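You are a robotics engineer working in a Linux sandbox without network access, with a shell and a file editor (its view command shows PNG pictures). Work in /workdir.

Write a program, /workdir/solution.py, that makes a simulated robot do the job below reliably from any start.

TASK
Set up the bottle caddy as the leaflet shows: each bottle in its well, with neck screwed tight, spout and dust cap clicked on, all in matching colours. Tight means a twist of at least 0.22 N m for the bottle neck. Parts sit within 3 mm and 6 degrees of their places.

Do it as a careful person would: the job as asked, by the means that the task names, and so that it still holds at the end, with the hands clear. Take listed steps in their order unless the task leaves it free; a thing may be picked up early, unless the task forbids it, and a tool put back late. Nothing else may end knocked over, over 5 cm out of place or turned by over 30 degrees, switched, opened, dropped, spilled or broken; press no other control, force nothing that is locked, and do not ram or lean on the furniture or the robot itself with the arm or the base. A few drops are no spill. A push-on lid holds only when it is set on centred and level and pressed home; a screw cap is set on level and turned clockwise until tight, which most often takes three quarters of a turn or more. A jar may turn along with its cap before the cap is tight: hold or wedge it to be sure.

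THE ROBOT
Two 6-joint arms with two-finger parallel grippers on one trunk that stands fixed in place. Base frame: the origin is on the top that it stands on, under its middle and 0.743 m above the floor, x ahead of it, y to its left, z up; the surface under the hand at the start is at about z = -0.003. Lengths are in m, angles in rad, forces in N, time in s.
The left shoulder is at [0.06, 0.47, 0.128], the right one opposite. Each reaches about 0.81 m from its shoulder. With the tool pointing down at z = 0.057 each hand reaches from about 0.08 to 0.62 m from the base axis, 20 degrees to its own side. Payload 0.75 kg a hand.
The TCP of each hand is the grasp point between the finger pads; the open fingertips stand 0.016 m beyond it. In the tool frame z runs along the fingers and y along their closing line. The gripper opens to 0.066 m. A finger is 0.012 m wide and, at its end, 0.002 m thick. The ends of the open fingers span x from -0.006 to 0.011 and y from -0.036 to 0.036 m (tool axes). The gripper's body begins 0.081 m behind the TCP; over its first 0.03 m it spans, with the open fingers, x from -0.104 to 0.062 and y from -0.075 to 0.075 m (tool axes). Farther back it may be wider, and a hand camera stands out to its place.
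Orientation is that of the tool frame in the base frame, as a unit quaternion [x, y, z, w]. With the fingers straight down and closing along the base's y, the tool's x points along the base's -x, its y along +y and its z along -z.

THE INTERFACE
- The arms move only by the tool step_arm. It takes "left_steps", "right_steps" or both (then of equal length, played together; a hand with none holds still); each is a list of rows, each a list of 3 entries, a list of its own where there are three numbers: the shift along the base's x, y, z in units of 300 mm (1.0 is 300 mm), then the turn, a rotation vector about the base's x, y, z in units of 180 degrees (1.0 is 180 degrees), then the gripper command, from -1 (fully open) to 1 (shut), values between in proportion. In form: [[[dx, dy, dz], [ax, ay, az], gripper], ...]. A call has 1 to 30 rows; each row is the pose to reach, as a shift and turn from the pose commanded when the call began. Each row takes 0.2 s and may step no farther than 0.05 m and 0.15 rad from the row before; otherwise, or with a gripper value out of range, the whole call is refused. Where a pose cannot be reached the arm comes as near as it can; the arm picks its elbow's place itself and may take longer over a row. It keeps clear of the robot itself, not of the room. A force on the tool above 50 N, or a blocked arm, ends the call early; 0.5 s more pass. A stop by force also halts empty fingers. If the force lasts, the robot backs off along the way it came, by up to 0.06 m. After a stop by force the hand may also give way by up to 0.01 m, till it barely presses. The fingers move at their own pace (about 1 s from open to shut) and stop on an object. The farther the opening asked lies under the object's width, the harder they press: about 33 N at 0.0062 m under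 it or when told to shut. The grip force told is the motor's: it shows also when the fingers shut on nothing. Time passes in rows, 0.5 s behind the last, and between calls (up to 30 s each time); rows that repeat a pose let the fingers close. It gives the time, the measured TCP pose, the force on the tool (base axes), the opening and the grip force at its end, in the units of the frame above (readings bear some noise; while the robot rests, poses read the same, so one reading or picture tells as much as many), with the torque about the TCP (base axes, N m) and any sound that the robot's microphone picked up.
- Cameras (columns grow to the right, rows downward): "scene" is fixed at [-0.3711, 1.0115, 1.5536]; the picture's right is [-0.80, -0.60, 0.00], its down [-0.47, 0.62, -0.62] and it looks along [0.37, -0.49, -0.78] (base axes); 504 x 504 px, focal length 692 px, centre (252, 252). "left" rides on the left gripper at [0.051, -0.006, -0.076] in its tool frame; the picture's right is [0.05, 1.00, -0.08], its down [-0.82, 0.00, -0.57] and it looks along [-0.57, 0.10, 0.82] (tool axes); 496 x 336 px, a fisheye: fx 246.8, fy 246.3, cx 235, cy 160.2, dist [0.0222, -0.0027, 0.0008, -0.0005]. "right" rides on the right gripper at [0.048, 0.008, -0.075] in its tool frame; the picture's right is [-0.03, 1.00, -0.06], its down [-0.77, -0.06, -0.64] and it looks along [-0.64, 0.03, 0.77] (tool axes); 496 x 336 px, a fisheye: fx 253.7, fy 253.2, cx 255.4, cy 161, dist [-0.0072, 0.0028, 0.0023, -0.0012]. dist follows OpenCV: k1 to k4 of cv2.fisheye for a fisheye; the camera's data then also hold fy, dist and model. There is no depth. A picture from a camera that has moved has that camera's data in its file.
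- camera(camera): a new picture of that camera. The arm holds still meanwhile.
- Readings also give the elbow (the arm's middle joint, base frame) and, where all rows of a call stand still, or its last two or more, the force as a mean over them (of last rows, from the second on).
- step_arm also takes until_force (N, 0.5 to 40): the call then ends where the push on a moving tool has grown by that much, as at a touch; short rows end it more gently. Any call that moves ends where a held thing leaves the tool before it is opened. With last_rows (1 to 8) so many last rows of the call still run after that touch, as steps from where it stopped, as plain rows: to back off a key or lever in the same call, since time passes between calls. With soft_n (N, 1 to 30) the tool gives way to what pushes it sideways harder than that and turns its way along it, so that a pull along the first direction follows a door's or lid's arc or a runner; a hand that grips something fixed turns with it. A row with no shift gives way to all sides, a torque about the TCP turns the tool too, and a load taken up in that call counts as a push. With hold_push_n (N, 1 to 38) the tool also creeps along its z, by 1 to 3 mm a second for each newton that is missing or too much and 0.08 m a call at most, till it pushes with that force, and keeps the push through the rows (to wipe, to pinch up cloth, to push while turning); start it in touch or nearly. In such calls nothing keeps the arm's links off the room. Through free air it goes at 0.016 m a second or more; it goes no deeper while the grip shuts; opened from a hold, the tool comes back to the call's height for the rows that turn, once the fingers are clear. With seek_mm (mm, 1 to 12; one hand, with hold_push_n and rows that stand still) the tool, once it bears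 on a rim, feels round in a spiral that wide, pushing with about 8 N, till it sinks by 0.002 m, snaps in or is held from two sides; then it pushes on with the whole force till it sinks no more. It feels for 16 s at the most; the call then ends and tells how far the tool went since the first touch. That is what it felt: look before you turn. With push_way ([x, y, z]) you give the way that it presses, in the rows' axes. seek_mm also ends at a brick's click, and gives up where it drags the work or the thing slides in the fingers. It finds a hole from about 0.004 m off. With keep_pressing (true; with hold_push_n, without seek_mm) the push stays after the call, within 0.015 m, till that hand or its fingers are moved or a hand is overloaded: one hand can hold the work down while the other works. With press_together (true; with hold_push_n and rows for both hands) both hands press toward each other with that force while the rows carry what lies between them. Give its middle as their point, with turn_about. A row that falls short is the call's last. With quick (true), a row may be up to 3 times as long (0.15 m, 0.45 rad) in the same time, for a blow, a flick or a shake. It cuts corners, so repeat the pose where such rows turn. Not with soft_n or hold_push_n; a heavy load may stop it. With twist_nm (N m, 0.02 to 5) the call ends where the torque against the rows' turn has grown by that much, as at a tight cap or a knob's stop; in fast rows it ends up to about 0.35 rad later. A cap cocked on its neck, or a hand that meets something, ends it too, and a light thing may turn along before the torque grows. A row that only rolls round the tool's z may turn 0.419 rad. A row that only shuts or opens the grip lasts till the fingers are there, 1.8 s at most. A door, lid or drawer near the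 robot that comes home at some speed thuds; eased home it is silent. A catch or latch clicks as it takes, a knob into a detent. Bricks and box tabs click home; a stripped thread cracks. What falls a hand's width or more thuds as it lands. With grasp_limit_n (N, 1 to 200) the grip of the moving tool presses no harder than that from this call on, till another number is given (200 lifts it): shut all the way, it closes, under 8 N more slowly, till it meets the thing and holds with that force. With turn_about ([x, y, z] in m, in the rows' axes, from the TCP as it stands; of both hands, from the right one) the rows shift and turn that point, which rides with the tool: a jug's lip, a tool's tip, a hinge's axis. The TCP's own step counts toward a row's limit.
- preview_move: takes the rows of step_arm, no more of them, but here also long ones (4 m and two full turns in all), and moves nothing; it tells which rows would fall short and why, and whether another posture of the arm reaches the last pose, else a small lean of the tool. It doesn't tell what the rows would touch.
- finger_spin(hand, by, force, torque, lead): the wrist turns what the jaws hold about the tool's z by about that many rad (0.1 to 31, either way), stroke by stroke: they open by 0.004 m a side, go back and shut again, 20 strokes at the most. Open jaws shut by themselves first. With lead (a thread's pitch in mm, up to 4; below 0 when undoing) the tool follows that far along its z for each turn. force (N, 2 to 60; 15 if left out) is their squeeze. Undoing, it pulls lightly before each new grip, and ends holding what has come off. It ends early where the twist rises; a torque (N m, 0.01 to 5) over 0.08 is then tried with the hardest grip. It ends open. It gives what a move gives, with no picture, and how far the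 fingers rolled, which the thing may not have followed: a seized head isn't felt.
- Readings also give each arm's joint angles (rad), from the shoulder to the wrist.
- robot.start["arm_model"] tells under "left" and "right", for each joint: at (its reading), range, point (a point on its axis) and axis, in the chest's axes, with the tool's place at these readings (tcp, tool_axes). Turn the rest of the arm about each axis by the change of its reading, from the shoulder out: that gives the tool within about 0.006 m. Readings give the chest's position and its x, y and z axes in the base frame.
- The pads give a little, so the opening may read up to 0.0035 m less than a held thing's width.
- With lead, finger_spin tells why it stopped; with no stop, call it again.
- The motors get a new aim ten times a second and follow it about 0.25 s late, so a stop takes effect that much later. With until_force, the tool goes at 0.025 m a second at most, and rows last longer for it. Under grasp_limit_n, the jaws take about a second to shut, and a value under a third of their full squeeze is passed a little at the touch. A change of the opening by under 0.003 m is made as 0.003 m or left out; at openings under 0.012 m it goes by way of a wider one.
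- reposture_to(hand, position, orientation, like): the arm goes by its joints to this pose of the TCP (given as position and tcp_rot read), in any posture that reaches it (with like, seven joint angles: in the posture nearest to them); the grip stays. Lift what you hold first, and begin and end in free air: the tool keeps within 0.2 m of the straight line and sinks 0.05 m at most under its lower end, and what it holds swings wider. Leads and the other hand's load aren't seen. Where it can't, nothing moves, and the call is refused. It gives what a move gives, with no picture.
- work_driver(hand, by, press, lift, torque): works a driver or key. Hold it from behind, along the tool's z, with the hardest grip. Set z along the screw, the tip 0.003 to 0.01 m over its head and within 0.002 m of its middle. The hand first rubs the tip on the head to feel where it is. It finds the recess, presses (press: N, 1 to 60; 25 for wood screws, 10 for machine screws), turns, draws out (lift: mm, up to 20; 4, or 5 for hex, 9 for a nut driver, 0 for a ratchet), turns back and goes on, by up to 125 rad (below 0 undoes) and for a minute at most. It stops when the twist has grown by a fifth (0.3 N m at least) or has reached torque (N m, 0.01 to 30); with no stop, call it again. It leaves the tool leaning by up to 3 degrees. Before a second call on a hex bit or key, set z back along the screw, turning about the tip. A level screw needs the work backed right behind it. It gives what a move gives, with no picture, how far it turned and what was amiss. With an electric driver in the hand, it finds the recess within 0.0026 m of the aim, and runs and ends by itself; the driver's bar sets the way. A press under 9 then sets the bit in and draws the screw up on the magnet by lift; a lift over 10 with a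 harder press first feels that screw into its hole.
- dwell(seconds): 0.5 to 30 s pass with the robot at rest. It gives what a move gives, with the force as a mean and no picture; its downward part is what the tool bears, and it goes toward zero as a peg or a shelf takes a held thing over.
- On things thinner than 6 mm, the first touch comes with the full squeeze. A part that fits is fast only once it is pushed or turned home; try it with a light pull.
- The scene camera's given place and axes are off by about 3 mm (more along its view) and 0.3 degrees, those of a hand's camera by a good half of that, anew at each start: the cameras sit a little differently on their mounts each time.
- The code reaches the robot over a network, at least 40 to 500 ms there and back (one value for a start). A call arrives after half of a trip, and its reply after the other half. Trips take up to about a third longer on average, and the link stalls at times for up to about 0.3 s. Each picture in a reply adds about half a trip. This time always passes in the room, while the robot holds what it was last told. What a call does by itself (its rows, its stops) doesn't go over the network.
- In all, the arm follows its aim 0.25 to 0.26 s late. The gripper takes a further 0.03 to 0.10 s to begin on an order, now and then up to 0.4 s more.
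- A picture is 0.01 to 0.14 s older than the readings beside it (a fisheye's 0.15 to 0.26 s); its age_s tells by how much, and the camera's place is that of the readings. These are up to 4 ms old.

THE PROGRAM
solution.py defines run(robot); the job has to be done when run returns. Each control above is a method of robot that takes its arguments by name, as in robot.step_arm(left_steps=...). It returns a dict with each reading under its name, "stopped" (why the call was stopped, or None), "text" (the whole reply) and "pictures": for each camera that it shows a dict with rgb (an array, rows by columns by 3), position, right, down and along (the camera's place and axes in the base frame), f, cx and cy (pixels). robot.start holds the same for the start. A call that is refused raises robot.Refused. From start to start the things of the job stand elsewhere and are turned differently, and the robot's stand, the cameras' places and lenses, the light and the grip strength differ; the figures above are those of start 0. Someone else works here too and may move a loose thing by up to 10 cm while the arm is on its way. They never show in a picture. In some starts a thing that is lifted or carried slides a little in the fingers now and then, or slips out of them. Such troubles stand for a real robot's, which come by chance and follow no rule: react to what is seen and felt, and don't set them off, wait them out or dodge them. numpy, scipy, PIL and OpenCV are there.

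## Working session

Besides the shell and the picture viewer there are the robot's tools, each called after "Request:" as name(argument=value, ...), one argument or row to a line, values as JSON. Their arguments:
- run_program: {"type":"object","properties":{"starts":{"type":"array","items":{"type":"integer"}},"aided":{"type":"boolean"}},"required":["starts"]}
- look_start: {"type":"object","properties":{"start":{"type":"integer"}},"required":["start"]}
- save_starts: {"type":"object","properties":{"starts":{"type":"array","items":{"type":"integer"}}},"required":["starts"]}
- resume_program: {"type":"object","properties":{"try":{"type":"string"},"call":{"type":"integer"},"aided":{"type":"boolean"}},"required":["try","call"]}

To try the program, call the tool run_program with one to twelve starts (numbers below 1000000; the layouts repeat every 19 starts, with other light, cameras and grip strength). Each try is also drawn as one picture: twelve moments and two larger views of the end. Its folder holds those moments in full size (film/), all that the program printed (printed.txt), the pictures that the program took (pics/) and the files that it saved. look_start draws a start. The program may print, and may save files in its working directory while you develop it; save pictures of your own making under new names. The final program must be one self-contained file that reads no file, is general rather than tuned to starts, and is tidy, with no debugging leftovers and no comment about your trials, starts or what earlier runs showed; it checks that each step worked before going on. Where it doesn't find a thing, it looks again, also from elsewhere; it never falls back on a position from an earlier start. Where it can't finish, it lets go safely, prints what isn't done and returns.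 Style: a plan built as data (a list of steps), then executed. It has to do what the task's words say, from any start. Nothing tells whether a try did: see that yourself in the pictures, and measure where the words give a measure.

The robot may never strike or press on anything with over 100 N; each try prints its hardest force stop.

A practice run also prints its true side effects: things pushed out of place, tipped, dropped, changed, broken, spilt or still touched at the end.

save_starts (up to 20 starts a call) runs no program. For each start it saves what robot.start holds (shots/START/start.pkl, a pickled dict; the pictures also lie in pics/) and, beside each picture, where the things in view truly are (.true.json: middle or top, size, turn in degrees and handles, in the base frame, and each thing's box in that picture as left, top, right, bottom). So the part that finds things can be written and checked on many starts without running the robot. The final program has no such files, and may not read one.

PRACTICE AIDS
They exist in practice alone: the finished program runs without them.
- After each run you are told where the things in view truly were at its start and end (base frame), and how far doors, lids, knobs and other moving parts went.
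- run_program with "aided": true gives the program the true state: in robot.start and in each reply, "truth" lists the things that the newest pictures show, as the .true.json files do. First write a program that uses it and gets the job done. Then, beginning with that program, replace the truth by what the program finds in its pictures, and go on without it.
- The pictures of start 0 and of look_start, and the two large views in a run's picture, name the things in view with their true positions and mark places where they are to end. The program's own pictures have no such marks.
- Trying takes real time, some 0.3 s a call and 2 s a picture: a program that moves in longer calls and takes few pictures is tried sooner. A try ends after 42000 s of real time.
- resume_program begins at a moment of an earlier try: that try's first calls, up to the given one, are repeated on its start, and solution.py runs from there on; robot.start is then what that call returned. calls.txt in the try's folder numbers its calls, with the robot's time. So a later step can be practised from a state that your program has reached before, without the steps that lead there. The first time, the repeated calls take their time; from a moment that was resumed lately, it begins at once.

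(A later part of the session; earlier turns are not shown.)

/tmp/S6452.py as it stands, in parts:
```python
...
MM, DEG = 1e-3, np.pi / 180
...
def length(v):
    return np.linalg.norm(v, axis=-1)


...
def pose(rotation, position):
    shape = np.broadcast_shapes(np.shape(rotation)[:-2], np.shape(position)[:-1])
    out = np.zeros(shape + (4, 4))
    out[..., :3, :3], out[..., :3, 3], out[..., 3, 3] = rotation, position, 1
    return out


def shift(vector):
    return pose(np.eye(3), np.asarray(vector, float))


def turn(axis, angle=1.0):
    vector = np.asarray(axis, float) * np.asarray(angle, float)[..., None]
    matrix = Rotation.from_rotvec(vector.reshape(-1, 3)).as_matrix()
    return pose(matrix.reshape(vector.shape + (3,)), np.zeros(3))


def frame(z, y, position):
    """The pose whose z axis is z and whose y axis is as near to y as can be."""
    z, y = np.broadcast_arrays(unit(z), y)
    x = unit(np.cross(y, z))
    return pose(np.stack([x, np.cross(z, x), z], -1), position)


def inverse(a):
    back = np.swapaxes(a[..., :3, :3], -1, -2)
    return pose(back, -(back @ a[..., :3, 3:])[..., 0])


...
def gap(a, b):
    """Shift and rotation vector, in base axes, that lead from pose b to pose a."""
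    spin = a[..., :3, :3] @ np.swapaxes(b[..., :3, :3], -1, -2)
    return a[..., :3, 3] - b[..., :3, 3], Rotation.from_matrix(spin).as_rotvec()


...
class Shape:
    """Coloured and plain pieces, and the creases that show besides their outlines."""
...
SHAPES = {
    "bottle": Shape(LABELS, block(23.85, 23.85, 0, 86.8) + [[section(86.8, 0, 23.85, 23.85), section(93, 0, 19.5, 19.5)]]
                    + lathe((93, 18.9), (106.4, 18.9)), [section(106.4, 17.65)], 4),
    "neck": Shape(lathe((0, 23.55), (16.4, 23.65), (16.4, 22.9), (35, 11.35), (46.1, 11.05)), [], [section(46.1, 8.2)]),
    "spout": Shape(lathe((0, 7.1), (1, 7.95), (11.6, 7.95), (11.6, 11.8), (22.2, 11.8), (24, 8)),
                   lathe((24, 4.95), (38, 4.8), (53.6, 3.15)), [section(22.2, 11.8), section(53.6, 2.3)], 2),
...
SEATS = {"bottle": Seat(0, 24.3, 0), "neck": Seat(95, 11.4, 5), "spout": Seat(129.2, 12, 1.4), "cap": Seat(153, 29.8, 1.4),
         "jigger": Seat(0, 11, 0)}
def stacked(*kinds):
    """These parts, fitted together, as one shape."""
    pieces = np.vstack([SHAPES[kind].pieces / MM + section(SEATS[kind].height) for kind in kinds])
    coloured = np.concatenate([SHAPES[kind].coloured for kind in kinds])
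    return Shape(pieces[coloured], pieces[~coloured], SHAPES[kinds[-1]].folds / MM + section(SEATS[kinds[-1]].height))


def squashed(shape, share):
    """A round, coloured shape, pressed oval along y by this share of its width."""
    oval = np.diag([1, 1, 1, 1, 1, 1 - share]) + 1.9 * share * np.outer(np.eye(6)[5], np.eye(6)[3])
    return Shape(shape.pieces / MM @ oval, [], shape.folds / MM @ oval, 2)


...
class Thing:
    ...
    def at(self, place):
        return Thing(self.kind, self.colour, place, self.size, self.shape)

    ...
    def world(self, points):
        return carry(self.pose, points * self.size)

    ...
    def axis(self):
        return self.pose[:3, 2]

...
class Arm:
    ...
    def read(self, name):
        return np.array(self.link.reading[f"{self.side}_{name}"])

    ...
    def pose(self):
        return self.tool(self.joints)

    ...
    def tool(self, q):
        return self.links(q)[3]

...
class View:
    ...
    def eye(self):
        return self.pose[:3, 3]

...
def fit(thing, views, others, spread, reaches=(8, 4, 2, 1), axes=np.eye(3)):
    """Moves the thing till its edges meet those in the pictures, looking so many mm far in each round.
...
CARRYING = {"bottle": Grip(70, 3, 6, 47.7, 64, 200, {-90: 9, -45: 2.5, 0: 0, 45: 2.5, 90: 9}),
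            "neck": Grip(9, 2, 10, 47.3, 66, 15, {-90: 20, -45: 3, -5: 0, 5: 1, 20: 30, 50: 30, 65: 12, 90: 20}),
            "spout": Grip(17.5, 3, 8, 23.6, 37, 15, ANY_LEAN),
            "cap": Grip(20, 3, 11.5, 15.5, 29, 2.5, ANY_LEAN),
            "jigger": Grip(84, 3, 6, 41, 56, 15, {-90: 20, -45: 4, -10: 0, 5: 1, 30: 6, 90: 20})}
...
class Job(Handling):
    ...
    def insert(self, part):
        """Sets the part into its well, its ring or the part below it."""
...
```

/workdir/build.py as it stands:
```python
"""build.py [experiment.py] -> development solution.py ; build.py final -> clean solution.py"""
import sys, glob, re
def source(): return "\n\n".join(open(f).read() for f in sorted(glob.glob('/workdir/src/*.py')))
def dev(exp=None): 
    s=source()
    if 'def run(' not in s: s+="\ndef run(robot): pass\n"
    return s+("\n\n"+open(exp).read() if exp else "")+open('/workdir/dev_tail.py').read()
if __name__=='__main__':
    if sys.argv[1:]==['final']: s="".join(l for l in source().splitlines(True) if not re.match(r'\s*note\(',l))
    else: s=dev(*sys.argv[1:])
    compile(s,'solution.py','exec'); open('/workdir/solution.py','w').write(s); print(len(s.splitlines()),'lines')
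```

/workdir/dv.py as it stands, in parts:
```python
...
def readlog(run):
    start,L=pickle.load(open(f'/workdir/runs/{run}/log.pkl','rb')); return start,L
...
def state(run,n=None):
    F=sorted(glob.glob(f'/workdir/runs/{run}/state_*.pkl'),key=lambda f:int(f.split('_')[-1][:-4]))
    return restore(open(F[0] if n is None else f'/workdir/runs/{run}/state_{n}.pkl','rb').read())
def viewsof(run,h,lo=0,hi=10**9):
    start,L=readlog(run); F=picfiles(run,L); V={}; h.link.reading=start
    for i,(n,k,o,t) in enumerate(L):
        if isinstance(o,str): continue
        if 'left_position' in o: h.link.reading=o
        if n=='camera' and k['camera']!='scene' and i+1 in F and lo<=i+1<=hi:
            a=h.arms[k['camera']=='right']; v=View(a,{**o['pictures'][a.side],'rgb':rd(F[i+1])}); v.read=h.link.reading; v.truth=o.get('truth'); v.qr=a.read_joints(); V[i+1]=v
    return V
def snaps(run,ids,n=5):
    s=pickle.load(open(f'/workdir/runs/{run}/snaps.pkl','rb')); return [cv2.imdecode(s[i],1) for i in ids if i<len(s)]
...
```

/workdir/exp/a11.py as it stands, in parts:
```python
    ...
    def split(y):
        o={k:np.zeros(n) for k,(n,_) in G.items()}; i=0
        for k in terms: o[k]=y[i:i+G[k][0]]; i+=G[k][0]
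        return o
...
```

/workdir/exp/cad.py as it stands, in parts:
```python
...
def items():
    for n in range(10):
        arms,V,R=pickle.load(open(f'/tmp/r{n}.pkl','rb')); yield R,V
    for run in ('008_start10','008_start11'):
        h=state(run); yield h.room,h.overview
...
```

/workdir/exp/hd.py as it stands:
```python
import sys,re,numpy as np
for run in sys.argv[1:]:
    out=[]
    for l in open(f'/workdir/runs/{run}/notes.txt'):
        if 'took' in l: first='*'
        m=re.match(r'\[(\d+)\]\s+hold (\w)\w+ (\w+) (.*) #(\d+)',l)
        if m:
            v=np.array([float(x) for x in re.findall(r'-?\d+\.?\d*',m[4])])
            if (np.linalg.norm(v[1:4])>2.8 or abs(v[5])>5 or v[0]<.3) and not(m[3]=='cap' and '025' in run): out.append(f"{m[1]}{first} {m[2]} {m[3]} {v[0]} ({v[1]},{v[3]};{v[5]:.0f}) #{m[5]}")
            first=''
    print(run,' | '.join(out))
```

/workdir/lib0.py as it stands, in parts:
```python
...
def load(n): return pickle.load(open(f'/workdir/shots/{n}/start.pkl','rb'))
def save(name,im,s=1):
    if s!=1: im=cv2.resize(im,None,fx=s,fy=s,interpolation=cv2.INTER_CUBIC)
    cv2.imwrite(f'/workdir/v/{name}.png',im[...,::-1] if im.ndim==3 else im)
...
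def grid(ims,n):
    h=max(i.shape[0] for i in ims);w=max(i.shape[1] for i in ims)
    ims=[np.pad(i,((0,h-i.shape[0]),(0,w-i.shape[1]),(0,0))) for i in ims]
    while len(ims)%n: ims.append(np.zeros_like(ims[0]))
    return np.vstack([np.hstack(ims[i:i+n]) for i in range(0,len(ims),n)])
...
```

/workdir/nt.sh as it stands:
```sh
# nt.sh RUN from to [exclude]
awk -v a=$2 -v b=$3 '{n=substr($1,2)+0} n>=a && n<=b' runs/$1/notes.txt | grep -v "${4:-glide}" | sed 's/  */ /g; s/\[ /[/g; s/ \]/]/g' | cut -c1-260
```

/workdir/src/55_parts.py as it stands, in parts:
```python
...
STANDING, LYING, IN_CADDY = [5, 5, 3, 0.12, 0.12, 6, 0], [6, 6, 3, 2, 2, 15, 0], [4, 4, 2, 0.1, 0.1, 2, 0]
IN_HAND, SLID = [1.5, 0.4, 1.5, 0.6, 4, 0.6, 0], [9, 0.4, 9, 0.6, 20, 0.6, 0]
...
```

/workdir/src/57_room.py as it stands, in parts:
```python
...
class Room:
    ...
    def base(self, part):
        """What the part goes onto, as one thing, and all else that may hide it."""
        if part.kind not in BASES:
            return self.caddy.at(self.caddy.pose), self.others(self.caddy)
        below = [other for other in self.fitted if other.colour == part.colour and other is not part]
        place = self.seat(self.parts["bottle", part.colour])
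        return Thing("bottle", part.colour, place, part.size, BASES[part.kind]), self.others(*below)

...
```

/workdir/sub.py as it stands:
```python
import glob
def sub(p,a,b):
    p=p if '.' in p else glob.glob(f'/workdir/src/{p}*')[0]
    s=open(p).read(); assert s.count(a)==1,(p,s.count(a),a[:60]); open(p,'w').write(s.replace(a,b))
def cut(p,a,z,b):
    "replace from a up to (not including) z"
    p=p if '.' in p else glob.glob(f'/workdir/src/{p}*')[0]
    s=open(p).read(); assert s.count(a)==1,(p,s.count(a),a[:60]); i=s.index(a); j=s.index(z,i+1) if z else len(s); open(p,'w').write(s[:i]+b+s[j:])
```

```bash
cd /workdir && sh nt.sh 028_start6 1160 1224 "glide\|settle\|slid" | cut -c1-250 | sed "s/('bottle[^)]*), ('neck[^)]*), //"; cat exp/pc.py
```

```text
[1162] refit orange cap 2 0.77 [0.4 0.1 -0.2] [0.1 -0.2 -0.1] #268
[1162] open end 0.4507
[1166] refit orange cap 2 0.66 [0.1 0. 0.1] [0. -0.1 -0.2] #269
[1167] lower 0.303 [0.6 0.4 0.5] [-0.2 -0.4 2.6]
[1168] took orange cap 12 14.82 2.8 2.247 [0.6 1. 0.]
[1170] hold orange cap 0.65 [3.5 -0. -1.7] [-0.4 15.2 -0.2] #270
[1175] hold orange cap 0.46 [0.4 -0.3 -0.3] [-0.1 -0.3 -0.] #271
[1175] refit orange bottle 1 0.64 [4.9 -1.2 0.2] [-0. -0. -0.1] #272
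[1180] hold orange cap 0.41 [-0.3 -0.1 0.] [-0. 0.5 -0.] #273
[1180] refit orange bottle 1 0.71 [-0.6 0. 0.2] [-0. -0. -0.1] #274
[1183] hold orange cap 0.39 [0. 0. -0.2] [-0.1 -0.6 -0.] #275
[1183] refit orange bottle 1 0.71 [-0.2 0.1 0.3] [-0. -0. 0.1] #276
[1188] lower 10.03 [0.6 0.7 10.9] [2.1 -3.7 0.5]
[1189] lower 6.032 [1.4 0.5 10.7] [2.9 -8. 5.4]
[1190] lower 2.032 [1.1 0.4 8.7] [3.3 -5.6 6.]
[1191] lower -1.968 [0.4 1. 1.8] [2.4 -4.8 4.]
[1192] lower -3.968 [0.5 1.7 -0.8] [2.8 -4.7 3.8]
[1193] hold orange cap 0.45 [3.3 -0.5 0.8] [0.1 2.5 0.] #277
[1194] in 18.46 [4.9 0.4 18.6] 3.369 ([('spout', [333, 55, 165], 3), ('cap', [321, 60, 196], 57)], array([338.2, 55.5, 196.2]))
[1195] lower 2.064 [0.7 0.8 7.7] [-0.2 1.9 2.1]
[1196] lower -1.936 [1.2 0.7 6.] [0.5 -0.8 7.]
[1197] lower -5.936 [1.9 0.3 1.4] [0.1 -0.7 8.3]
[1198] hold orange cap 0.51 [3.3 0.3 -6.1] [0.3 -11.5 0.1] #278
[1199] in 8.432 [3.8 -0.6 17.6] 7.74 ([('spout', [334, 53, 165], 3), ('cap', [320, 60, 195], 62)], array([340. , 53.5, 195.3]))
[1201] hold orange cap 0.66 [-1.7 0.1 2.5] [0.1 13. 0.] #279
[1201] refit orange bottle 1 0.29 [4.2 -2.1 0.1] [0. -0. 0.1] #280
[1206] hold orange cap 0.3 [-0.4 -0.2 -0.4] [0.1 -3.2 0.] #281
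[1206] refit orange bottle 1 0.71 [-0.4 -0. 0.] [-0. -0. -0.5] #282
[1211] hold orange cap 0.29 [0.7 0.1 1.1] [-0.2 3. -0.1] #283
[1211] refit orange bottle 1 0.58 [0.2 0.1 0.] [0. -0. 0.6] #284
[1215] lower 10.03 [-0.5 0.4 10.] [1.2 -0.4 3.]
[1216] lower 6.032 [-0.7 0.4 5.8] [1.4 -2.6 5.5]
[1217] lower 2.032 [1.2 -0.2 3.8] [2.9 -5.4 7.7]
[1218] lower -1.722 [1. 0.9 -2.8] [-0.7 0. 1.5]
[1219] hold orange cap 0.21 [0.5 0.2 0.5] [-0.1 -2.2 -0.] #285
[1220] in 18.46 [0.6 0.4 15.] 2.355 ([('spout', [324, 57, 165], 1), ('cap', [337, 52, 201], 36)], array([337.2, 54.5, 192.6]))
[1221] lower 4.31 [1.2 0.3 5.6] [1.5 -3. 6.6]
[1222] lower 0.3103 [1.1 0.4 1.8] [1.8 -3.3 5.4]
[1223] robot: step_arm ['heard: thud', 'stopped in row 3 (left hand): the held thing left the tool; the commanded pose is now the measured one']
[1224] SETBACK insert orange cap the left arm did not get there: stopped in row 3 (left hand): the held thing left the tool; the commanded pose is now the measured one
from dv import *
run,lo,hi=sys.argv[1],int(sys.argv[2]),int(sys.argv[3]); s=float(sys.argv[4]) if len(sys.argv)>4 else .6
save('a',grid(pics(run,range(lo,hi+1),s),int(2.5/s)))
```

```bash
cd /workdir && cat > exp/sn.py <<'E'
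from dv import *
import re
run,lo,hi=sys.argv[1],int(sys.argv[2]),int(sys.argv[3]); pat=sys.argv[4] if len(sys.argv)>4 else ''
ids=[int(x) for l in open(f'runs/{run}/notes.txt') if l.startswith('[') and lo<=int(l[1:l.index(']')])<=hi and re.search(pat,l) for x in re.findall(r'#(\d+)',l)]
save('a',grid(snaps(run,ids[:15]),5))
E
./py exp/sn.py 028_start6 1160 1224 "hold|refit orange cap"
```

```text
(no output)
```

View /workdir/v/a.png

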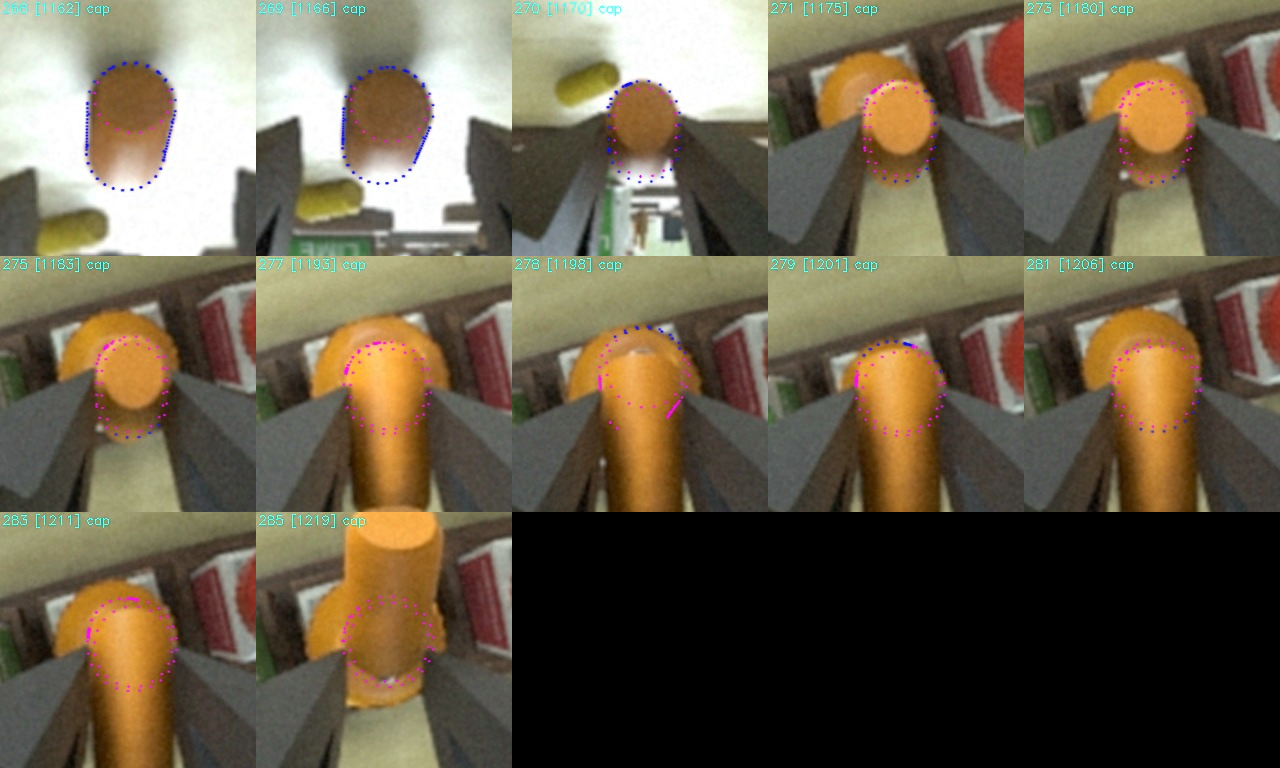

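```bash
cd /workdir && cat > exp/ins.py <<'E'
import re,sys
kind=sys.argv[1]
for run in sys.argv[2:]:
    print('==',run); line=''
    for l in open(f'/workdir/runs/{run}/notes.txt'):
        l=re.sub(r'\s+',' ',l).replace('[ ','[').replace(' ]',']'); w=l.split(' ')
        if len(w)<3: continue
        if w[1]=='STEP':
            if line: print(line)
            on=kind in l and w[2] in('insert','clear'); line=''; name=w[3]
        if w[1]=='STEP' or not 'on' in dir() or not on: continue
        if w[1]=='choice': lean=w[-3][0]+w[-2]
        if w[1]=='took': line+=f"{w[0]} {name} {lean} w{w[4]}/{w[5][:4]} "
        if w[1]=='hold':
            a,b=[[float(x) for x in g.split()] for g in re.findall(r'\[([^]]*)\]',l)[1:3]]
            line+=f"h{w[4][1:]}"+(f"({a[0]:.1f},{a[2]:.1f},{b[1]:.0f}d)" if max(abs(a[0]),abs(a[2]),abs(b[1])/2.5)>1 else '')+' '
        if w[1]=='in':
            t=re.search(r"'%s', \[[^]]*\], (\d+)"%kind,l); line+=f"IN{re.findall(r'[[][^]]*[]]',l)[1]}t{t[1] if t else '?'} "
        if w[1]=='SETBACK': line+='SETBACK '
        if w[1]=='seated': line+='S'+w[2]
    if line: print(line)
E
python3 exp/ins.py cap 028_start0 028_start4 028_start9 028_start6; python3 exp/hd.py 028_start0 028_start4 028_start9 028_start6 | grep -v cap | cut -c1-150 | head -20
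```

```text
== 028_start0
[1057] green l-90 w12.2/15.7 h.63(-0.3,1.7,-2d) h.73 [1084] green l45 w12.8/15.7 h.59(-0.6,-0.5,3d) h.58 h.62 h.56 h.63(0.2,-0.8,-4d) IN[-0.9 -0.5 21.2]t5 h.59(-1.0,-0.6,-7d) IN[-4.3 -0.9 9.9]t5 h.59 IN[-4.1 -0.4 -1.]t5 S0.78
[1162] orange l60 w12.8/15.7 h.61 h.79(-1.4,0.0,2d) h.76 h.68 h.7(0.6,-1.2,-4d) IN[-1.2 1.3 20.7]t8 h.73 IN[-1.3 1.7 11.1]t7 h.65(-1.7,-0.2,-5d) IN[-3.8 0.5 2.1]t1 S0.83
[1243] red l45 w12.2/15.7 h.55(-0.1,1.1,5d) h.57 h.54 h.49 h.48(0.3,-0.9,-6d) IN[-1.3 -0.2 19.3]t8 h.53 IN[-2.2 -0.7 10.3]t8 h.61(-1.4,0.5,2d) IN[-1.4 -1.4 -0.8]t1 S0.74
[1336] yellow l98 w12.8/15.7 h.66(0.1,2.1,-1d) h.55(-0.7,-1.4,3d) [1364] yellow l45 w12.8/15.7 h.63(-0.7,0.2,5d) h.58 h.49 h.48 h.54(0.3,-0.6,-5d) IN[0.5 0.2 20.2]t? h.6(-1.4,-0.4,-7d) IN[-2.9 1.2 9.9]t? h.64 IN[-2.5 0.7 4.5]t? S0.58
== 028_start4
[82] orange l45 w14.8/16.7 h.73(-1.2,1.3,-0d) h.72 
[1025] green l45 w14.6/16.7 h.57(-0.0,-0.2,3d) h.63 h.7 h.7 h.64 IN[-0.7 0.3 21.5]t6 h.67 IN[-1.4 0. 10.4]t6 h.71 IN[-1.3 -0.4 -0.2]t1 S0.75
[1105] orange l45 w14.6/16.7 h.58(-0.7,0.5,4d) h.67 h.65 h.67 h.72(0.7,-1.4,-1d) IN[0.4 0.9 23.1]t4 h.73 IN[0.1 1.6 12.4]t4 h.69 IN[0.9 0. 1.3]t1 S0.75
SETBACK 
SETBACK 
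[1191] red l68 w14.8/16.7 h.71(0.4,-1.9,5d) h.75(0.9,-1.5,1d) h.76 h.75 h.69(0.8,-1.4,-2d) IN[-0.2 1.5 22.3]t10 h.65(-0.0,-0.4,3d) IN[0.7 0.8 8.4]t7 h.72 IN[0.9 0.1 4.3]t6 S0.86
[1271] yellow l60 w15.6/16.7 h.77 h.83(-0.5,1.2,-1d) h.76 h.75 h.75(0.5,-1.3,1d) IN[-2.2 -1.5 21.5]t? h.73 IN[-2. -1.2 12.4]t? h.7 IN[-2. -1.1 1.3]t? S0.81
== 028_start9
[85] green l60 w13.8/15.9 h.61(0.4,2.2,1d) h.63(1.8,0.9,1d) 
[1760] green l38 w10.7/15.9 h.73(0.4,2.5,13d) h.67(3.8,-3.3,-16d) h.63(-2.5,1.0,16d) h.52(4.0,-2.5,-18d) h.6(-4.7,-2.9,-0d) IN[5. 2.7 19.2]t8 h.52 IN[4.7 2.4 8.9]t6 h.75(5.4,-5.4,-4d) IN[4.9 2.1 2.7]t0 S0.78
[1842] red l68 w15.2/15.9 h.77(1.0,-1.3,6d) h.65 h.59 h.56 h.64(0.9,-1.7,-2d) IN[-0.8 -0.3 22.1]t5 h.69 IN[-0.9 -0.8 16.9]t5 h.7 IN[-1. -1.1 9.]t5 S0.75
[1926] yellow l60 w13/15.9 h.56(0.4,-0.9,6d) h.55 h.55 h.54 h.49(0.5,-1.4,-2d) IN[-0.5 0.6 20.9]t? h.55 IN[-0.4 1. 12.2]t? h.49(-1.5,-0.3,-7d) IN[-2.4 1.6 6.5]t? S0.69
== 028_start6
[81] orange l60 w11.5/14.8 h.57(-0.5,-0.3,-4d) h.7(-0.7,3.2,2d) 
[1076] green l60 w12/14.8 h.76(-0.9,-0.4,5d) h.74 h.76 h.71 h.7(0.5,-1.6,-4d) IN[-3.2 -2.4 19.9]t6 h.66(0.4,-1.1,1d) IN[-3.9 -2.1 11.2]t6 h.6(-1.3,-0.9,-5d) IN[-4.7 -2.8 1.]t1 S0.81
[1168] orange l38 w12/14.8 h.65(3.5,-1.7,15d) h.46 h.41 h.39 h.45(3.3,0.8,2d) IN[4.9 0.4 18.6]t57 h.51(3.3,-6.1,-12d) IN[3.8 -0.6 17.6]t62 h.66(-1.7,2.5,13d) h.3(-0.4,-0.4,-3d) h.29(0.7,1.1,3d) h.21 IN[0.6 0.4 15.]t36 SETBACK 
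[1246] red l52 w12.5/14.8 h.82(-0.6,1.8,3d) h.66 h.68 h.7 h.55(-2.7,8.8,23d) IN[8.5 -1.3 10.4]t38 h.57 h.51(10.2,-10.8,6d) h.48(1.8,-9.8,31d) h.87(-9.4,5.5,-23d) IN[-33.1 25.6 10.]t22 h.89 h.81 h.79 h.81 IN[-3.1 7.3 17.5]t1 h.77 h.77 h.81 h.78 IN[-5.3 8. 18.1]t1 SETBACK h.84 
[1353] yellow l68 w12.5/14.8 h.59(-0.2,0.5,4d) h.85 h.84 h.83 h.81(0.4,-1.0,-5d) IN[-2. -0.5 19.4]t? h.79 IN[-2.1 0.1 9.7]t? h.75 IN[-2. -0.2 0.5]t? S0.85
SETBACK 
[1513] red l23 w12.5/14.8 h.56 h.55 h.52 h.45 h.31 IN[2.1 -2.6 23.]t1 h.37 IN[2.3 -3. 18.4]t1 h.47(0.8,0.3,6d) h.42 h.39(-0.7,-0.1,-3d) h.5(-1.0,-0.1,-3d) IN[-0.2 2.3 16.6]t4 h.41 IN[0.1 2.1 7.6]t4 h.52 IN[0.8 1.9 -1.9]t4 S0.48
SETBACK 
SETBACK 
SETBACK 
SETBACK 
SETBACK 
SETBACK /workdir/exp/ins.py:18: FutureWarning: Possible nested set at position 1
  t=re.search(r"'%s', \[[^]]*\], (\d+)"%kind,l); line+=f"IN{re.findall(r'[[][^]]*[]]',l)[1]}t{t[1] if t else '?'} "
```

```bash
cd /workdir && cat exp/lu.py; cat > /tmp/q.py <<'E'
from dv import *
st,L=readlog('028_start0')
for i in range(1084,1110):
    n,k,o,t=L[i-1]
    if n=='camera': print(i,[x for x in o['truth'] if x['name']=='dust cap' and x['centre'][2]>.03][:1])
E
./py /tmp/q.py | cut -c1-330 | head -4; ./py exp/sn.py 028_start0 1084 1200 "hold"
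```

```text
"true offset (tool-x-level, tool-y, height) and tilt of the held part over its base at the last picture before lowering; true motion in hand"
from dv import *
import re
BASE={'neck':'bottle','spout':'neck','cap':'spout'}
for run in sys.argv[1:]:
    N=open(f'runs/{run}/notes.txt').read().split('\n'); h=state(run); st,L=readlog(run); out=[]; ids=[]
    def at(i):
        o=L[i-1][2]; a=h.arms[L[i-1][1]['camera']=='right']; h.link.reading=next(l[2] for l in L[i-1::-1] if 'left_position' in l[2]); return a.pose,o.get('truth',[])
    def mine(i,k):
        T,tr=at(i); c=[t for t in tr if t['name'].endswith(k) and length(t['centre']-T[:3,3])<.05]; return (T,c[0],tr) if c else None
    for l in N:
        m=re.match(r'\[(\d+)\]\s+(took|hold|lower) ?(\w+)? ?(\w+)?',l)
        if not m: continue
        if m[2]=='took': ids=[]; name=m[3][0]+' '+m[4]; k=m[4]
        if m[2]=='hold': ids.append(int(m[1])); fresh=True
        if m[2]=='lower' and fresh:
            fresh=False; M=[x for x in (mine(i,k) for i in ids) if x]
            if not M: continue
            loc=np.array([carry(inverse(T),np.array(t['centre'])) for T,t,_ in M])/MM; T,t,tr=M[-1]; s=f"{ids[-1]} {name} tilt {t['tilt']}"
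            b=[x for x in tr if x['name'].endswith(BASE.get(k,'?')) and length(np.subtract(x['centre'],t['centre'])[:2])<.025]
            if b: s+=f" off {(np.subtract(t['centre'],b[0]['centre'])@frame(-Z,T[:3,1],0*Z)[:3,:2]/MM).round().astype(int)}"
            if length(loc[-1]-loc[0])>4.5: s+=f" SLID {(loc[-1]-loc[0]).round().astype(int)}"
            out.append(s)
    print(run,' | '.join(out))
1086 [{'name': 'dust cap', 'centre': [0.389, 0.298, 0.053], 'size': [0.017, 0.017, 0.034], 'yaw': 149.0, 'tilt': 91, 'foot_top_z': [0.042, 0.065]}]
1088 [{'name': 'dust cap', 'centre': [0.326, 0.155, 0.247], 'size': [0.017, 0.017, 0.034], 'yaw': 170.0, 'tilt': 3, 'foot_top_z': [0.23, 0.265]}]
1090 [{'name': 'dust cap', 'centre': [0.324, 0.154, 0.249], 'size': [0.017, 0.017, 0.034], 'yaw': 170.0, 'tilt': 3, 'foot_top_z': [0.231, 0.266]}]
1095 [{'name': 'dust cap', 'centre': [0.325, 0.153, 0.235], 'size': [0.017, 0.017, 0.034], 'yaw': 168.0, 'tilt': 5, 'foot_top_z': [0.217, 0.253]}]
```

View /workdir/v/a.png

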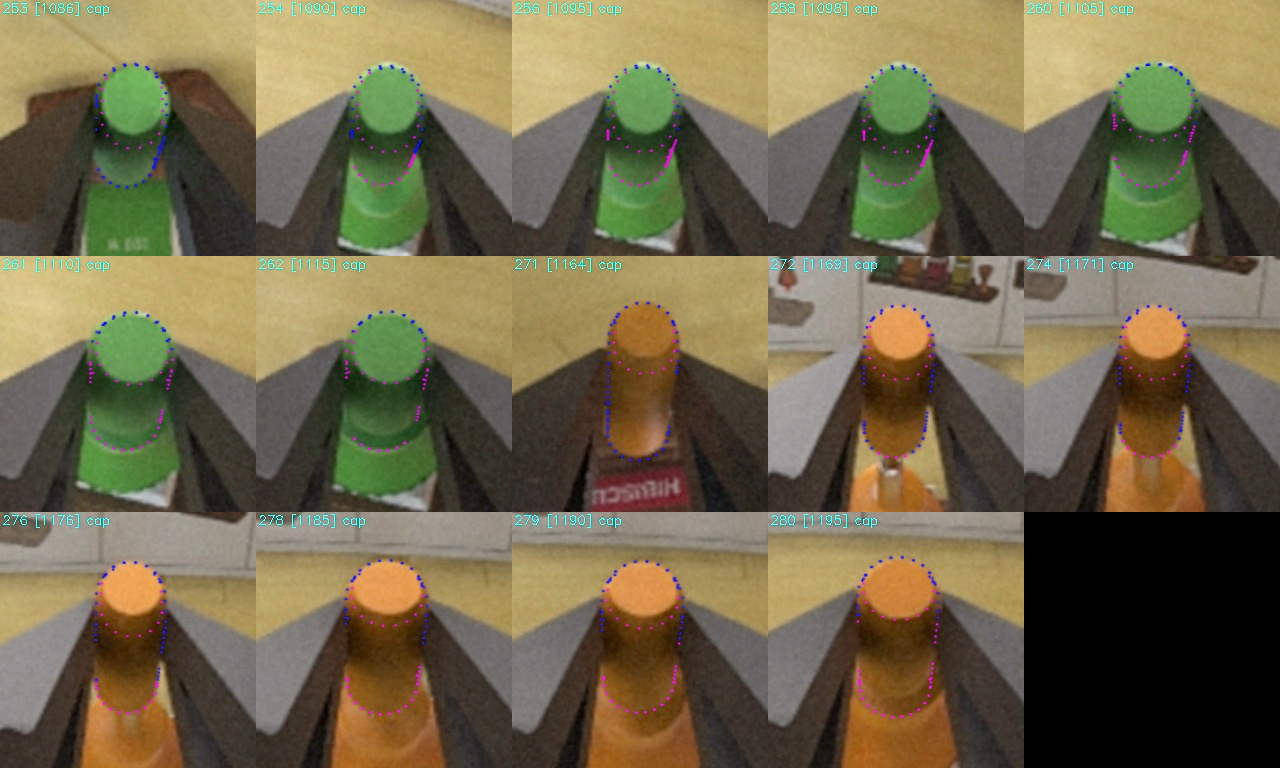

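```bash
cd /workdir && ./py exp/lu.py 028_start0 028_start4 028_start9 028_start6 2>&1 | tail -n 4 | cut -c1-200; sed -i "s/if m\[2\]=='took': ids=\[\]/if m[2]=='took': fresh=False; ids=[]/; s/out=\[\]; ids=\[\]/out=[]; ids=[]; fresh=False/; s/if m\[2\]=='hold': ids.append(int(m\[1\])); fresh=True/if m[2]=='hold': ids.append(int(m[1]))\n        if m[2]=='refit' and ids and int(m[1])==ids[-1]: fresh=True/; s/(took|hold|lower)/(took|hold|lower|refit)/; /SLID/d" exp/lu.py;  ./py exp/lu.py 028_start0 028_start4 028_start9 028_start6 | sed 's/[0-9]* . bottle tilt . | //g; s/tilt /t/g; s/ off//g; s/  */ /g'; sh nt.sh 028_start6 1246 1324 "glide\|lower\|slid" | cut -c1-200 | sed "s/('bottle[^)]*), ('neck[^)]*), //"
```

```text
  File "/workdir/exp/lu.py", line 16, in <module>
    if m[2]=='lower' and fresh:
                         ^^^^^
NameError: name 'fresh' is not defined
028_start0 371 g neck t2 [1 0] | 457 o neck t1 [1 2] | 548 r neck t2 [-1 1] | 632 y neck t2 [0 0] | 721 g spout t1 [-1 -1] | 832 o spout t1 [0 3] | 910 r spout t0 [ 0 -1] | 1009 y spout t1 [0 1] | 1098 g cap t5 [0 0] | 1176 o cap t8 [ 1 -1] | 1260 r cap t8 [ 1 -1] | 1459 c jigger t1 | 1476 c jigger t1 | 1496 c jigger t1 | 1516 c jigger t0
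028_start4 390 g neck t2 [-1 1] | 476 o neck t0 [-1 1] | 564 r neck t2 [-1 1] | 650 y neck t2 [0 1] | 761 g spout t1 [0 0] | 834 o spout t1 [1 0] | 902 r spout t1 [ 1 -2] | 967 y spout t1 [0 0] | 1041 g cap t6 [0 0] | 1117 o cap t4 [2 0] | 1204 r cap t8 [4 0]
028_start9 410 g neck t1 [0 0] | 821 o neck t3 [1 1] | 943 g spout t1 [0 2] | 1033 o spout t1 [-2 0] | 1122 r spout t3 [3 0] | 1191 y spout t1 [-1 -2] | 1773 g cap t18 [0 1] | 1858 r cap t5 [-2 1] | 2026 c jigger t1 | 2040 c jigger t1 | 2054 c jigger t1 | 2073 c jigger t1
028_start6 391 g neck t2 [-1 0] | 478 o neck t0 [1 1] | 574 r neck t2 [-1 -1] | 650 y neck t1 [0 1] | 730 g spout t1 [-1 0] | 806 o spout t1 [ 0 -1] | 824 o spout t1 [ 1 -1] | 892 r spout t1 [0 0] | 1021 y spout t2 [ 0 -1] | 1094 g cap t6 [-2 1] | 1183 o cap t15 [-3 0] | 1211 o cap t61 [-11 1] | 1262 r cap t4 [-2 0] | 1301 r cap t0 [ -4 -13] | 1316 r cap t1 [ -4 -15] | 1529 r cap t1 [0 1] | 1555 r cap t7 [-1 -1] | 1847 c jigger t1
[1246] took red cap 12.5 14.82 3.1 0 [-1.6 0.3 0.6]
[1248] hold red cap 0.82 [-0.6 -0. 1.8] [-0. 3. 0.] #292
[1252] hold red cap 0.66 [-0.2 -0. 0.3] [0. 0.3 0.1] #293
[1252] refit red bottle 1 0.74 [3.5 -0.5 0.7] [-0. 0. -0.3] #294
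[1256] settle 2 [-0.1 -0.3 1.]
[1257] hold red cap 0.68 [-0.3 0.1 0.4] [-0. -0.6 0.] #295
[1257] refit red bottle 1 0.63 [-1.1 -0.3 0.4] [0. -0. 0.2] #296
[1261] settle 2 [0.2 0.2 -0.2]
[1262] hold red cap 0.7 [0.1 0. 0.4] [-0.2 1. -0.2] #297
[1262] refit red bottle 1 0.73 [1.2 0.1 0.1] [0. -0. -0.6] #298
[1266] settle 2 [-0.5 0.3 0.2]
[1272] hold red cap 0.55 [-2.7 -0.1 8.8] [-0.1 22.6 -0.1] #299
[1273] in 18.46 [8.5 -1.3 10.4] 22.55 ([('spout', [319, -18, 165], 2), ('cap', [307, -19, 200], 38)], array([324. , -19.8, 187.3]))
[1275] hold red cap 0.57 [-0.4 -0.2 0.1] [-0.1 0.4 -0.1] #300
[1275] refit red bottle 1 0.51 [3.5 -1.2 0.6] [-0. 0. 0.7] #301
[1279] settle 2 [0.1 0.7 2.6]
[1280] hold red cap 0.51 [10.2 0.1 -10.8] [0.2 5.5 0.1] #302
[1280] refit red bottle 1 0.15 [1.1 -0.5 0.1] [0. -0. -0.] #303
[1283] settle 2 [-0.7 -0.2 0.4]
[1284] hold red cap 0.48 [1.8 -0. -9.8] [-0.3 31.1 -0.] #304
[1284] refit red bottle 1 0.63 [-0.5 -0.2 -0.1] [0. -0. -0.3] #305
[1288] settle 2 [-0.4 0.8 3.6]
[1289] hold red cap 0.87 [-9.4 0.2 5.5] [0.3 -22.7 0.] #306
[1290] in 18.46 [-33.1 25.6 10.] 23.5 ([('spout', [314, -18, 164], 0), ('cap', [288, 8, 188], 22)], array([297.7, 6.5, 186.5]))
[1292] hold red cap 0.89 [-0.5 0.1 0.9] [0.2 0.5 0.] #307
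[1292] refit red bottle 1 0.72 [4. -2.5 -1.4] [-0. 0. 1.] #308
[1295] settle 2 [0.4 0.2 1.7]
[1296] hold red cap 0.81 [-0. -0. 0.1] [-0.2 1. -0.] #309
[1296] refit red bottle 1 0.69 [0.4 1. -0.3] [-0. -0. -1.8] #310
[1300] settle 2 [-1.1 0.2 0.3]
[1301] hold red cap 0.79 [-0. 0. 0.2] [0.1 0.2 0.] #311
[1301] refit red bottle 1 0.6 [0.5 -0.3 -0.] [0. -0. 1.2] #312
[1303] settle 1 [0.4 0.5 -1.]
[1306] hold red cap 0.81 [-0.2 -0. 0.2] [0. 0.1 0.] #313
[1307] in 18.46 [-3.1 7.3 17.5] 0.2531 ([('spout', [314, -19, 165], 1), ('cap', [311, -9, 196], 1)], array([319.4, -10.4, 193.2]))
[1309] hold red cap 0.77 [-0. -0. -0.] [0.1 -0.1 0.] #314
[1309] refit red bottle 1 0.68 [5.1 -2.4 1.4] [-0. -0. 0.7] #315
[1312] settle 2 [0.5 0.7 0.7]
[1313] hold red cap 0.77 [-0.1 -0. 0.2] [0. 0.1 -0.] #316
[1313] refit red bottle 1 0.64 [-0.6 0.7 -1.] [-0. -0. -0.9] #317
[1315] settle 1 [-0.6 -0.2 -1.1]
[1316] hold red cap 0.81 [0.2 0. -0.3] [-0.1 -0.1 -0.] #318
[1316] refit red bottle 1 0.58 [1.1 0.1 -1.4] [-0. 0. -0.1] #319
[1320] settle 2 [-1.5 -0.1 1.]
[1322] hold red cap 0.78 [-0.2 -0. 0.2] [0.1 0.1 0.] #320
[1323] in 18.46 [-5.3 8. 18.1] 0.4366 ([('spout', [314, -21, 165], 1), ('cap', [310, -11, 197], 1)], array([318.2, -12.4, 194.3]))
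[1324] SETBACK insert red cap the red cap does not go in
[1324] choice red cap [415.8, 432.3, 36.0] left 10
```

```bash
cd /workdir && cat > exp/hdata.py <<'E'
"collect grasp episodes: views before the grip, reading at the grip, hold views"
from dv import *
import re
S.ECHO=False; E=[]
for run in sys.argv[1:]:
    N=open(f'runs/{run}/notes.txt').read().split('\n'); st,L=readlog(run); cp=None; ep=None; refs=[]; eps=[]
    for l in N:
        w=l.split()
        if len(w)<3 or not w[0].startswith('['): continue
        try: i=int(w[0][1:-1])
        except: continue
        if w[1]=='STEP': cp=i if 'checkpoint' in l else None; ep=None
        if w[1]=='choice': lean=float(w[-1])
        if w[1]=='refit': refs.append(i)
        if w[1]=='took': ep=dict(run=run,cp=cp,i=i,key=(w[3],w[2]),lean=lean,before=refs[-3:],holds=[],bases=[],after=[]); eps.append(ep); low=False
        if ep and w[1]=='hold': ep['after' if low else 'holds'].append(i)
        if ep and w[1]=='refit' and not low and ep['holds'][-1:]==[i]: ep['bases'].append(i)
        if ep and w[1]=='lower': low=True
    for e in eps:
        if e['key'][0]=='bottle': continue
        h=state(run,e['cp']); h.overview=None; h.room.picture=None; ids=e['before']+e['holds']+e['after']; V=viewsof(run,h,min(ids),max(ids)); e['V']={i:V[i] for i in ids}; e['room']=h.room
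        a=V[ids[0]].arm; h.link.reading=L[e['i']-1][2]; e['tool']=a.pose; h.link.reading=L[e['i']-2][2] if 'left_position' in L[e['i']-2][2] else h.link.reading; e['tool0']=a.pose; E.append(e)
pickle.dump(E,open('/tmp/eps.pkl','wb')); print(len(E))
E
./py exp/hdata.py 028_start0 028_start4 028_start9 028_start6; cat > exp/hfit.py <<'E'
from dv import *
S.ECHO=False
E=pickle.load(open('/tmp/eps.pkl','rb'))
def prior(e):
    p=e['room'].parts[e['key']]; p.shape=SHAPES[p.kind]; g=CARRYING[p.kind]
    nom=shift(np.array([g.x,0,g.z])*MM)@turn(Y,np.pi-e['lean']*DEG)@shift(-Z*g.height*MM*p.size)
    V=[e['V'][i] for i in e['before']]; q=p.at(e['tool0']@nom); sp=STANDING if q.axis[2]>.98 else LYING
    if q.axis[2]>.98: q.pose=frame(Z,q.pose[:3,1],q.pose[:3,3])
    q,s=fit(q,V[:2],[],sp,(6,3,2,1)); q,s=fit(q,V[1:],[],sp,(4,2,1)); H=inverse(e['tool'])@q.pose
    return p,frame(H[:3,2]*[1,0,1],Y,H[:3,3]*[1,0,1]),nom
def tr(v,k,near): return min((t for t in v.truth if t['name'].endswith(k)),key=lambda t:length(t['centre']-near),default=None)
if __name__=='__main__':
  C=[(e,*prior(e)) for e in E if e['key'][0]=='cap']
  for a in (.5,.8,1.,1.3):
    for off in (15.1,15.5,15.9):
        R=[]
        for e,p,H,nom in C:
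            for i in e['holds'][:2]:
                v=e['V'][i]; s=1-v.width/(off*MM*p.size); oval=np.diag([1,1,1,1,1,1-s])+a*s*np.outer(np.eye(6)[5],np.eye(6)[3]); q=p.at(v.tool@H); q.shape=Shape(p.shape.pieces/MM@oval,[],p.shape.folds/MM@oval,2)
                f,sc=fit(q,[v],[],IN_HAND,(4,2,1,.6),v.tool[:3,:3]); R.append([sc,*((f.centre-q.centre)@v.tool[:3,:3]/MM),(gap(f.pose,q.pose)[1]@v.tool[:3,:3]/DEG)[1]])
        print(a,off,np.mean(R,0).round(2),np.std(R,0).round(2))
E
./py exp/hfit.py
```

```text
66
0.5 15.1 [ 0.65  0.14 -0.01 -0.24 -0.68] [0.16 0.65 0.16 0.95 1.64]
0.5 15.5 [ 0.63  0.36 -0.03 -0.68 -0.61] [0.14 0.64 0.15 1.11 1.7 ]
0.5 15.9 [ 0.6   0.48 -0.04 -0.97 -0.53] [0.13 0.6  0.16 1.15 1.88]
0.8 15.1 [ 0.64 -0.03  0.01  0.19 -0.36] [0.15 0.77 0.17 0.71 1.76]
0.8 15.5 [ 0.62  0.13 -0.01 -0.13 -0.17] [0.14 0.77 0.17 0.83 1.84]
0.8 15.9 [ 0.59  0.27 -0.02 -0.42 -0.18] [0.12 0.78 0.19 0.87 1.87]
1.0 15.1 [ 0.64 -0.15  0.01  0.41 -0.11] [0.15 0.74 0.17 0.69 1.85]
1.0 15.5 [ 0.62 -0.   -0.02  0.11  0.05] [0.14 0.73 0.17 0.79 1.74]
1.0 15.9 [ 0.59  0.11 -0.02 -0.12  0.12] [0.12 0.74 0.2  0.81 1.72]
1.3 15.1 [ 0.64 -0.1  -0.01  0.32  0.68] [0.14 0.77 0.18 0.77 1.78]
1.3 15.5 [ 0.62  0.06 -0.02 -0.    1.02] [0.13 0.79 0.17 0.89 1.74]
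1.3 15.9 [ 0.59  0.18 -0.02 -0.26  1.21] [0.12 0.78 0.19 0.94 1.71]
```

```bash
cd /workdir && PYTHONPATH=. python3 -c "
from sub import *
sub('15','+ 1.9 * share *','+ 0.85 * share *'); sub('65','11.5, 15.5, 29, 2.5','11.5, 15.3, 29, 2.2')"; cat > exp/hfit2.py <<'E'
import sys; sys.path.insert(0,'exp')
from hfit import *
BASE={'neck':'bottle','spout':'neck','cap':'spout'}
TOP={'neck':SHAPES['bottle'],'spout':stacked('neck'),'cap':stacked('spout')}; TOP2={**TOP,'cap':stacked('neck','spout')}
res={}
for e in E:
    k=e['key'][0]
    if k not in BASE or not e['bases']: continue
    p,H,nom=prior(e); R=e['room']; base,others=R.base(p); txt=''
    for i in e['holds']:
        v=e['V'][i]; q=p.at(v.tool@H)
        if k=='cap': q.shape=squashed(p.shape,np.clip(1-v.width/(15.3*MM*p.size),0,.4))
        f,sc=fit(q,[v],[base] if i in e['bases'] else [],IN_HAND,(4,2,1,.6),v.tool[:3,:3]); H=inverse(v.tool)@f.pose; v.load=p; v.hold=H
        if i not in e['bases']: continue
        first=i==e['bases'][0]; base,sb=fit(base,[v],others,IN_CADDY,(9,5,2,1) if first else (4,2,1))
        t,b=tr(v,k,f.centre),tr(v,BASE[k],f.centre-Z*.05)
        if not t or not b or length(t['centre']-f.centre)>.02 or length((b['centre']-f.centre)[:2])>.03: continue
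        hb=(SEATS[BASE[k]].height*MM+SHAPES[BASE[k]].height/2)*Z; A=frame(-Z,v.tool[:3,1],0*Z)[:3,:3]
        def top(sh,sp,r=(3,1.5,1)): x=base.at(base.pose); x.shape=sh[k]; return fit(x,[v],others,sp,r)[0]
        var=dict(full=base,tilt=fit(base,[v],others,[3,3,2,1.5,1.5,2,0],(3,1.5,1))[0],top=top(TOP,[2,2,.5,0,0,0,0]),top2=top(TOP2,[2,2,.5,0,0,0,0]),top2z=top(TOP2,[2,2,2,0,0,0,0]))
        for n,x in var.items(): res.setdefault((k,n),[]).append(((f.centre-x.world(hb))-np.subtract(t['centre'],b['centre']))@A/MM)
        txt=f"{e['run'][-2:]} {i} l{e['lean']:.0f} s{sc:.2f} tilt {np.arccos(f.axis[2])/DEG:.1f}/{t['tilt']} "+' '.join(str(res[k,n][-1][:2].round(1)) for n in var)
    if k=='cap' and txt: print(txt)
for k,r in res.items(): print(k,len(r),np.mean(r,0).round(2),np.std(r,0).round(2))
E
./py exp/hfit2.py
```

```text
t0 1098 l45 s0.74 tilt 4.3/5 [-0.1  0.8] [-0.8  0.6] [1.  0.7] [-0.4  0.7] [-0.4  0.8]
t0 1176 l60 s0.77 tilt 7.2/8 [0.1 0.8] [-1.   0.1] [-0.2  0.5] [-0.4  0.7] [-0.4  0.7]
t0 1260 l45 s0.69 tilt 4.6/8 [-0.8  0.7] [-1.9  1. ] [-0.9 -0.3] [-1.1  0.8] [-1.1  0.8]
t4 1041 l45 s0.70 tilt 5.4/6 [-0.3  0. ] [-0.8 -0.6] [-0.3 -0.1] [-0.6 -0.2] [-0.6 -0.2]
t4 1117 l45 s0.66 tilt 4.1/4 [-1.9  0.8] [-2.8  0.6] [-2.   0.1] [-2.   0.2] [-2.   0.2]
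t4 1204 l68 s0.73 tilt 7.5/8 [-1.9  0.2] [-1.4  0.1] [-1.6  0.1] [-1.9  0.1] [-2.   0.1]
t9 1773 l38 s0.67 tilt 18.2/18 [-1.4 -1.8] [ 0.3 -0.8] [-1.4 -1.8] [-1.1 -1.7] [-1.1 -1.7]
t9 1858 l68 s0.59 tilt 6.5/5 [3.5 0.6] [2.2 0.6] [2.6 0.8] [2.7 0.6] [2.7 0.6]
t6 1094 l60 s0.79 tilt 6.1/6 [ 0.4 -0.1] [ 0.1 -0.7] [-0.2 -0.7] [-0.2 -0. ] [-0.2 -0.1]
t6 1183 l38 s0.71 tilt 15.7/15 [ 1.2 -0.5] [ 2.8 -0.9] [ 1.2 -0.5] [ 1.6 -0.6] [ 1.6 -0.6]
t6 1262 l52 s0.74 tilt 4.7/4 [0.8 0.4] [ 0.4 -0.1] [ 0.7 -0.1] [0.2 0.1] [0.2 0.1]
t6 1529 l23 s0.39 tilt 2.6/1 [ 0.7 -0.1] [2.2 0. ] [ 0.7 -0.1] [1.1 0.1] [1.1 0.1]
('neck', 'full') 42 [ 0.26 -0.53  1.31] [0.74 0.6  0.95]
('neck', 'tilt') 42 [ 0.19 -0.47  1.52] [0.86 0.67 0.9 ]
('neck', 'top') 42 [ 0.25 -0.52  1.36] [0.78 0.61 0.95]
('neck', 'top2') 42 [ 0.25 -0.52  1.36] [0.78 0.61 0.95]
('neck', 'top2z') 42 [ 0.22 -0.52  1.46] [0.83 0.61 0.93]
('spout', 'full') 48 [-0.06  0.47 -0.92] [0.77 0.71 1.47]
('spout', 'tilt') 48 [-0.33  0.47 -0.79] [0.72 0.62 1.51]
('spout', 'top') 48 [-0.35  0.38 -0.94] [0.74 0.59 1.46]
('spout', 'top2') 48 [-0.35  0.38 -0.94] [0.74 0.59 1.46]
('spout', 'top2z') 48 [-0.38  0.39 -1.11] [0.71 0.6  1.37]
('cap', 'full') 36 [-0.06  0.2   1.48] [1.54 0.77 2.24]
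('cap', 'tilt') 36 [-0.13  0.12  1.55] [1.58 0.76 2.27]
('cap', 'top') 36 [-0.15  0.06  1.49] [1.32 0.71 2.24]
('cap', 'top2') 36 [-0.28  0.16  1.47] [1.37 0.74 2.24]
('cap', 'top2z') 36 [-0.29  0.16  1.35] [1.4  0.74 2.26]
```

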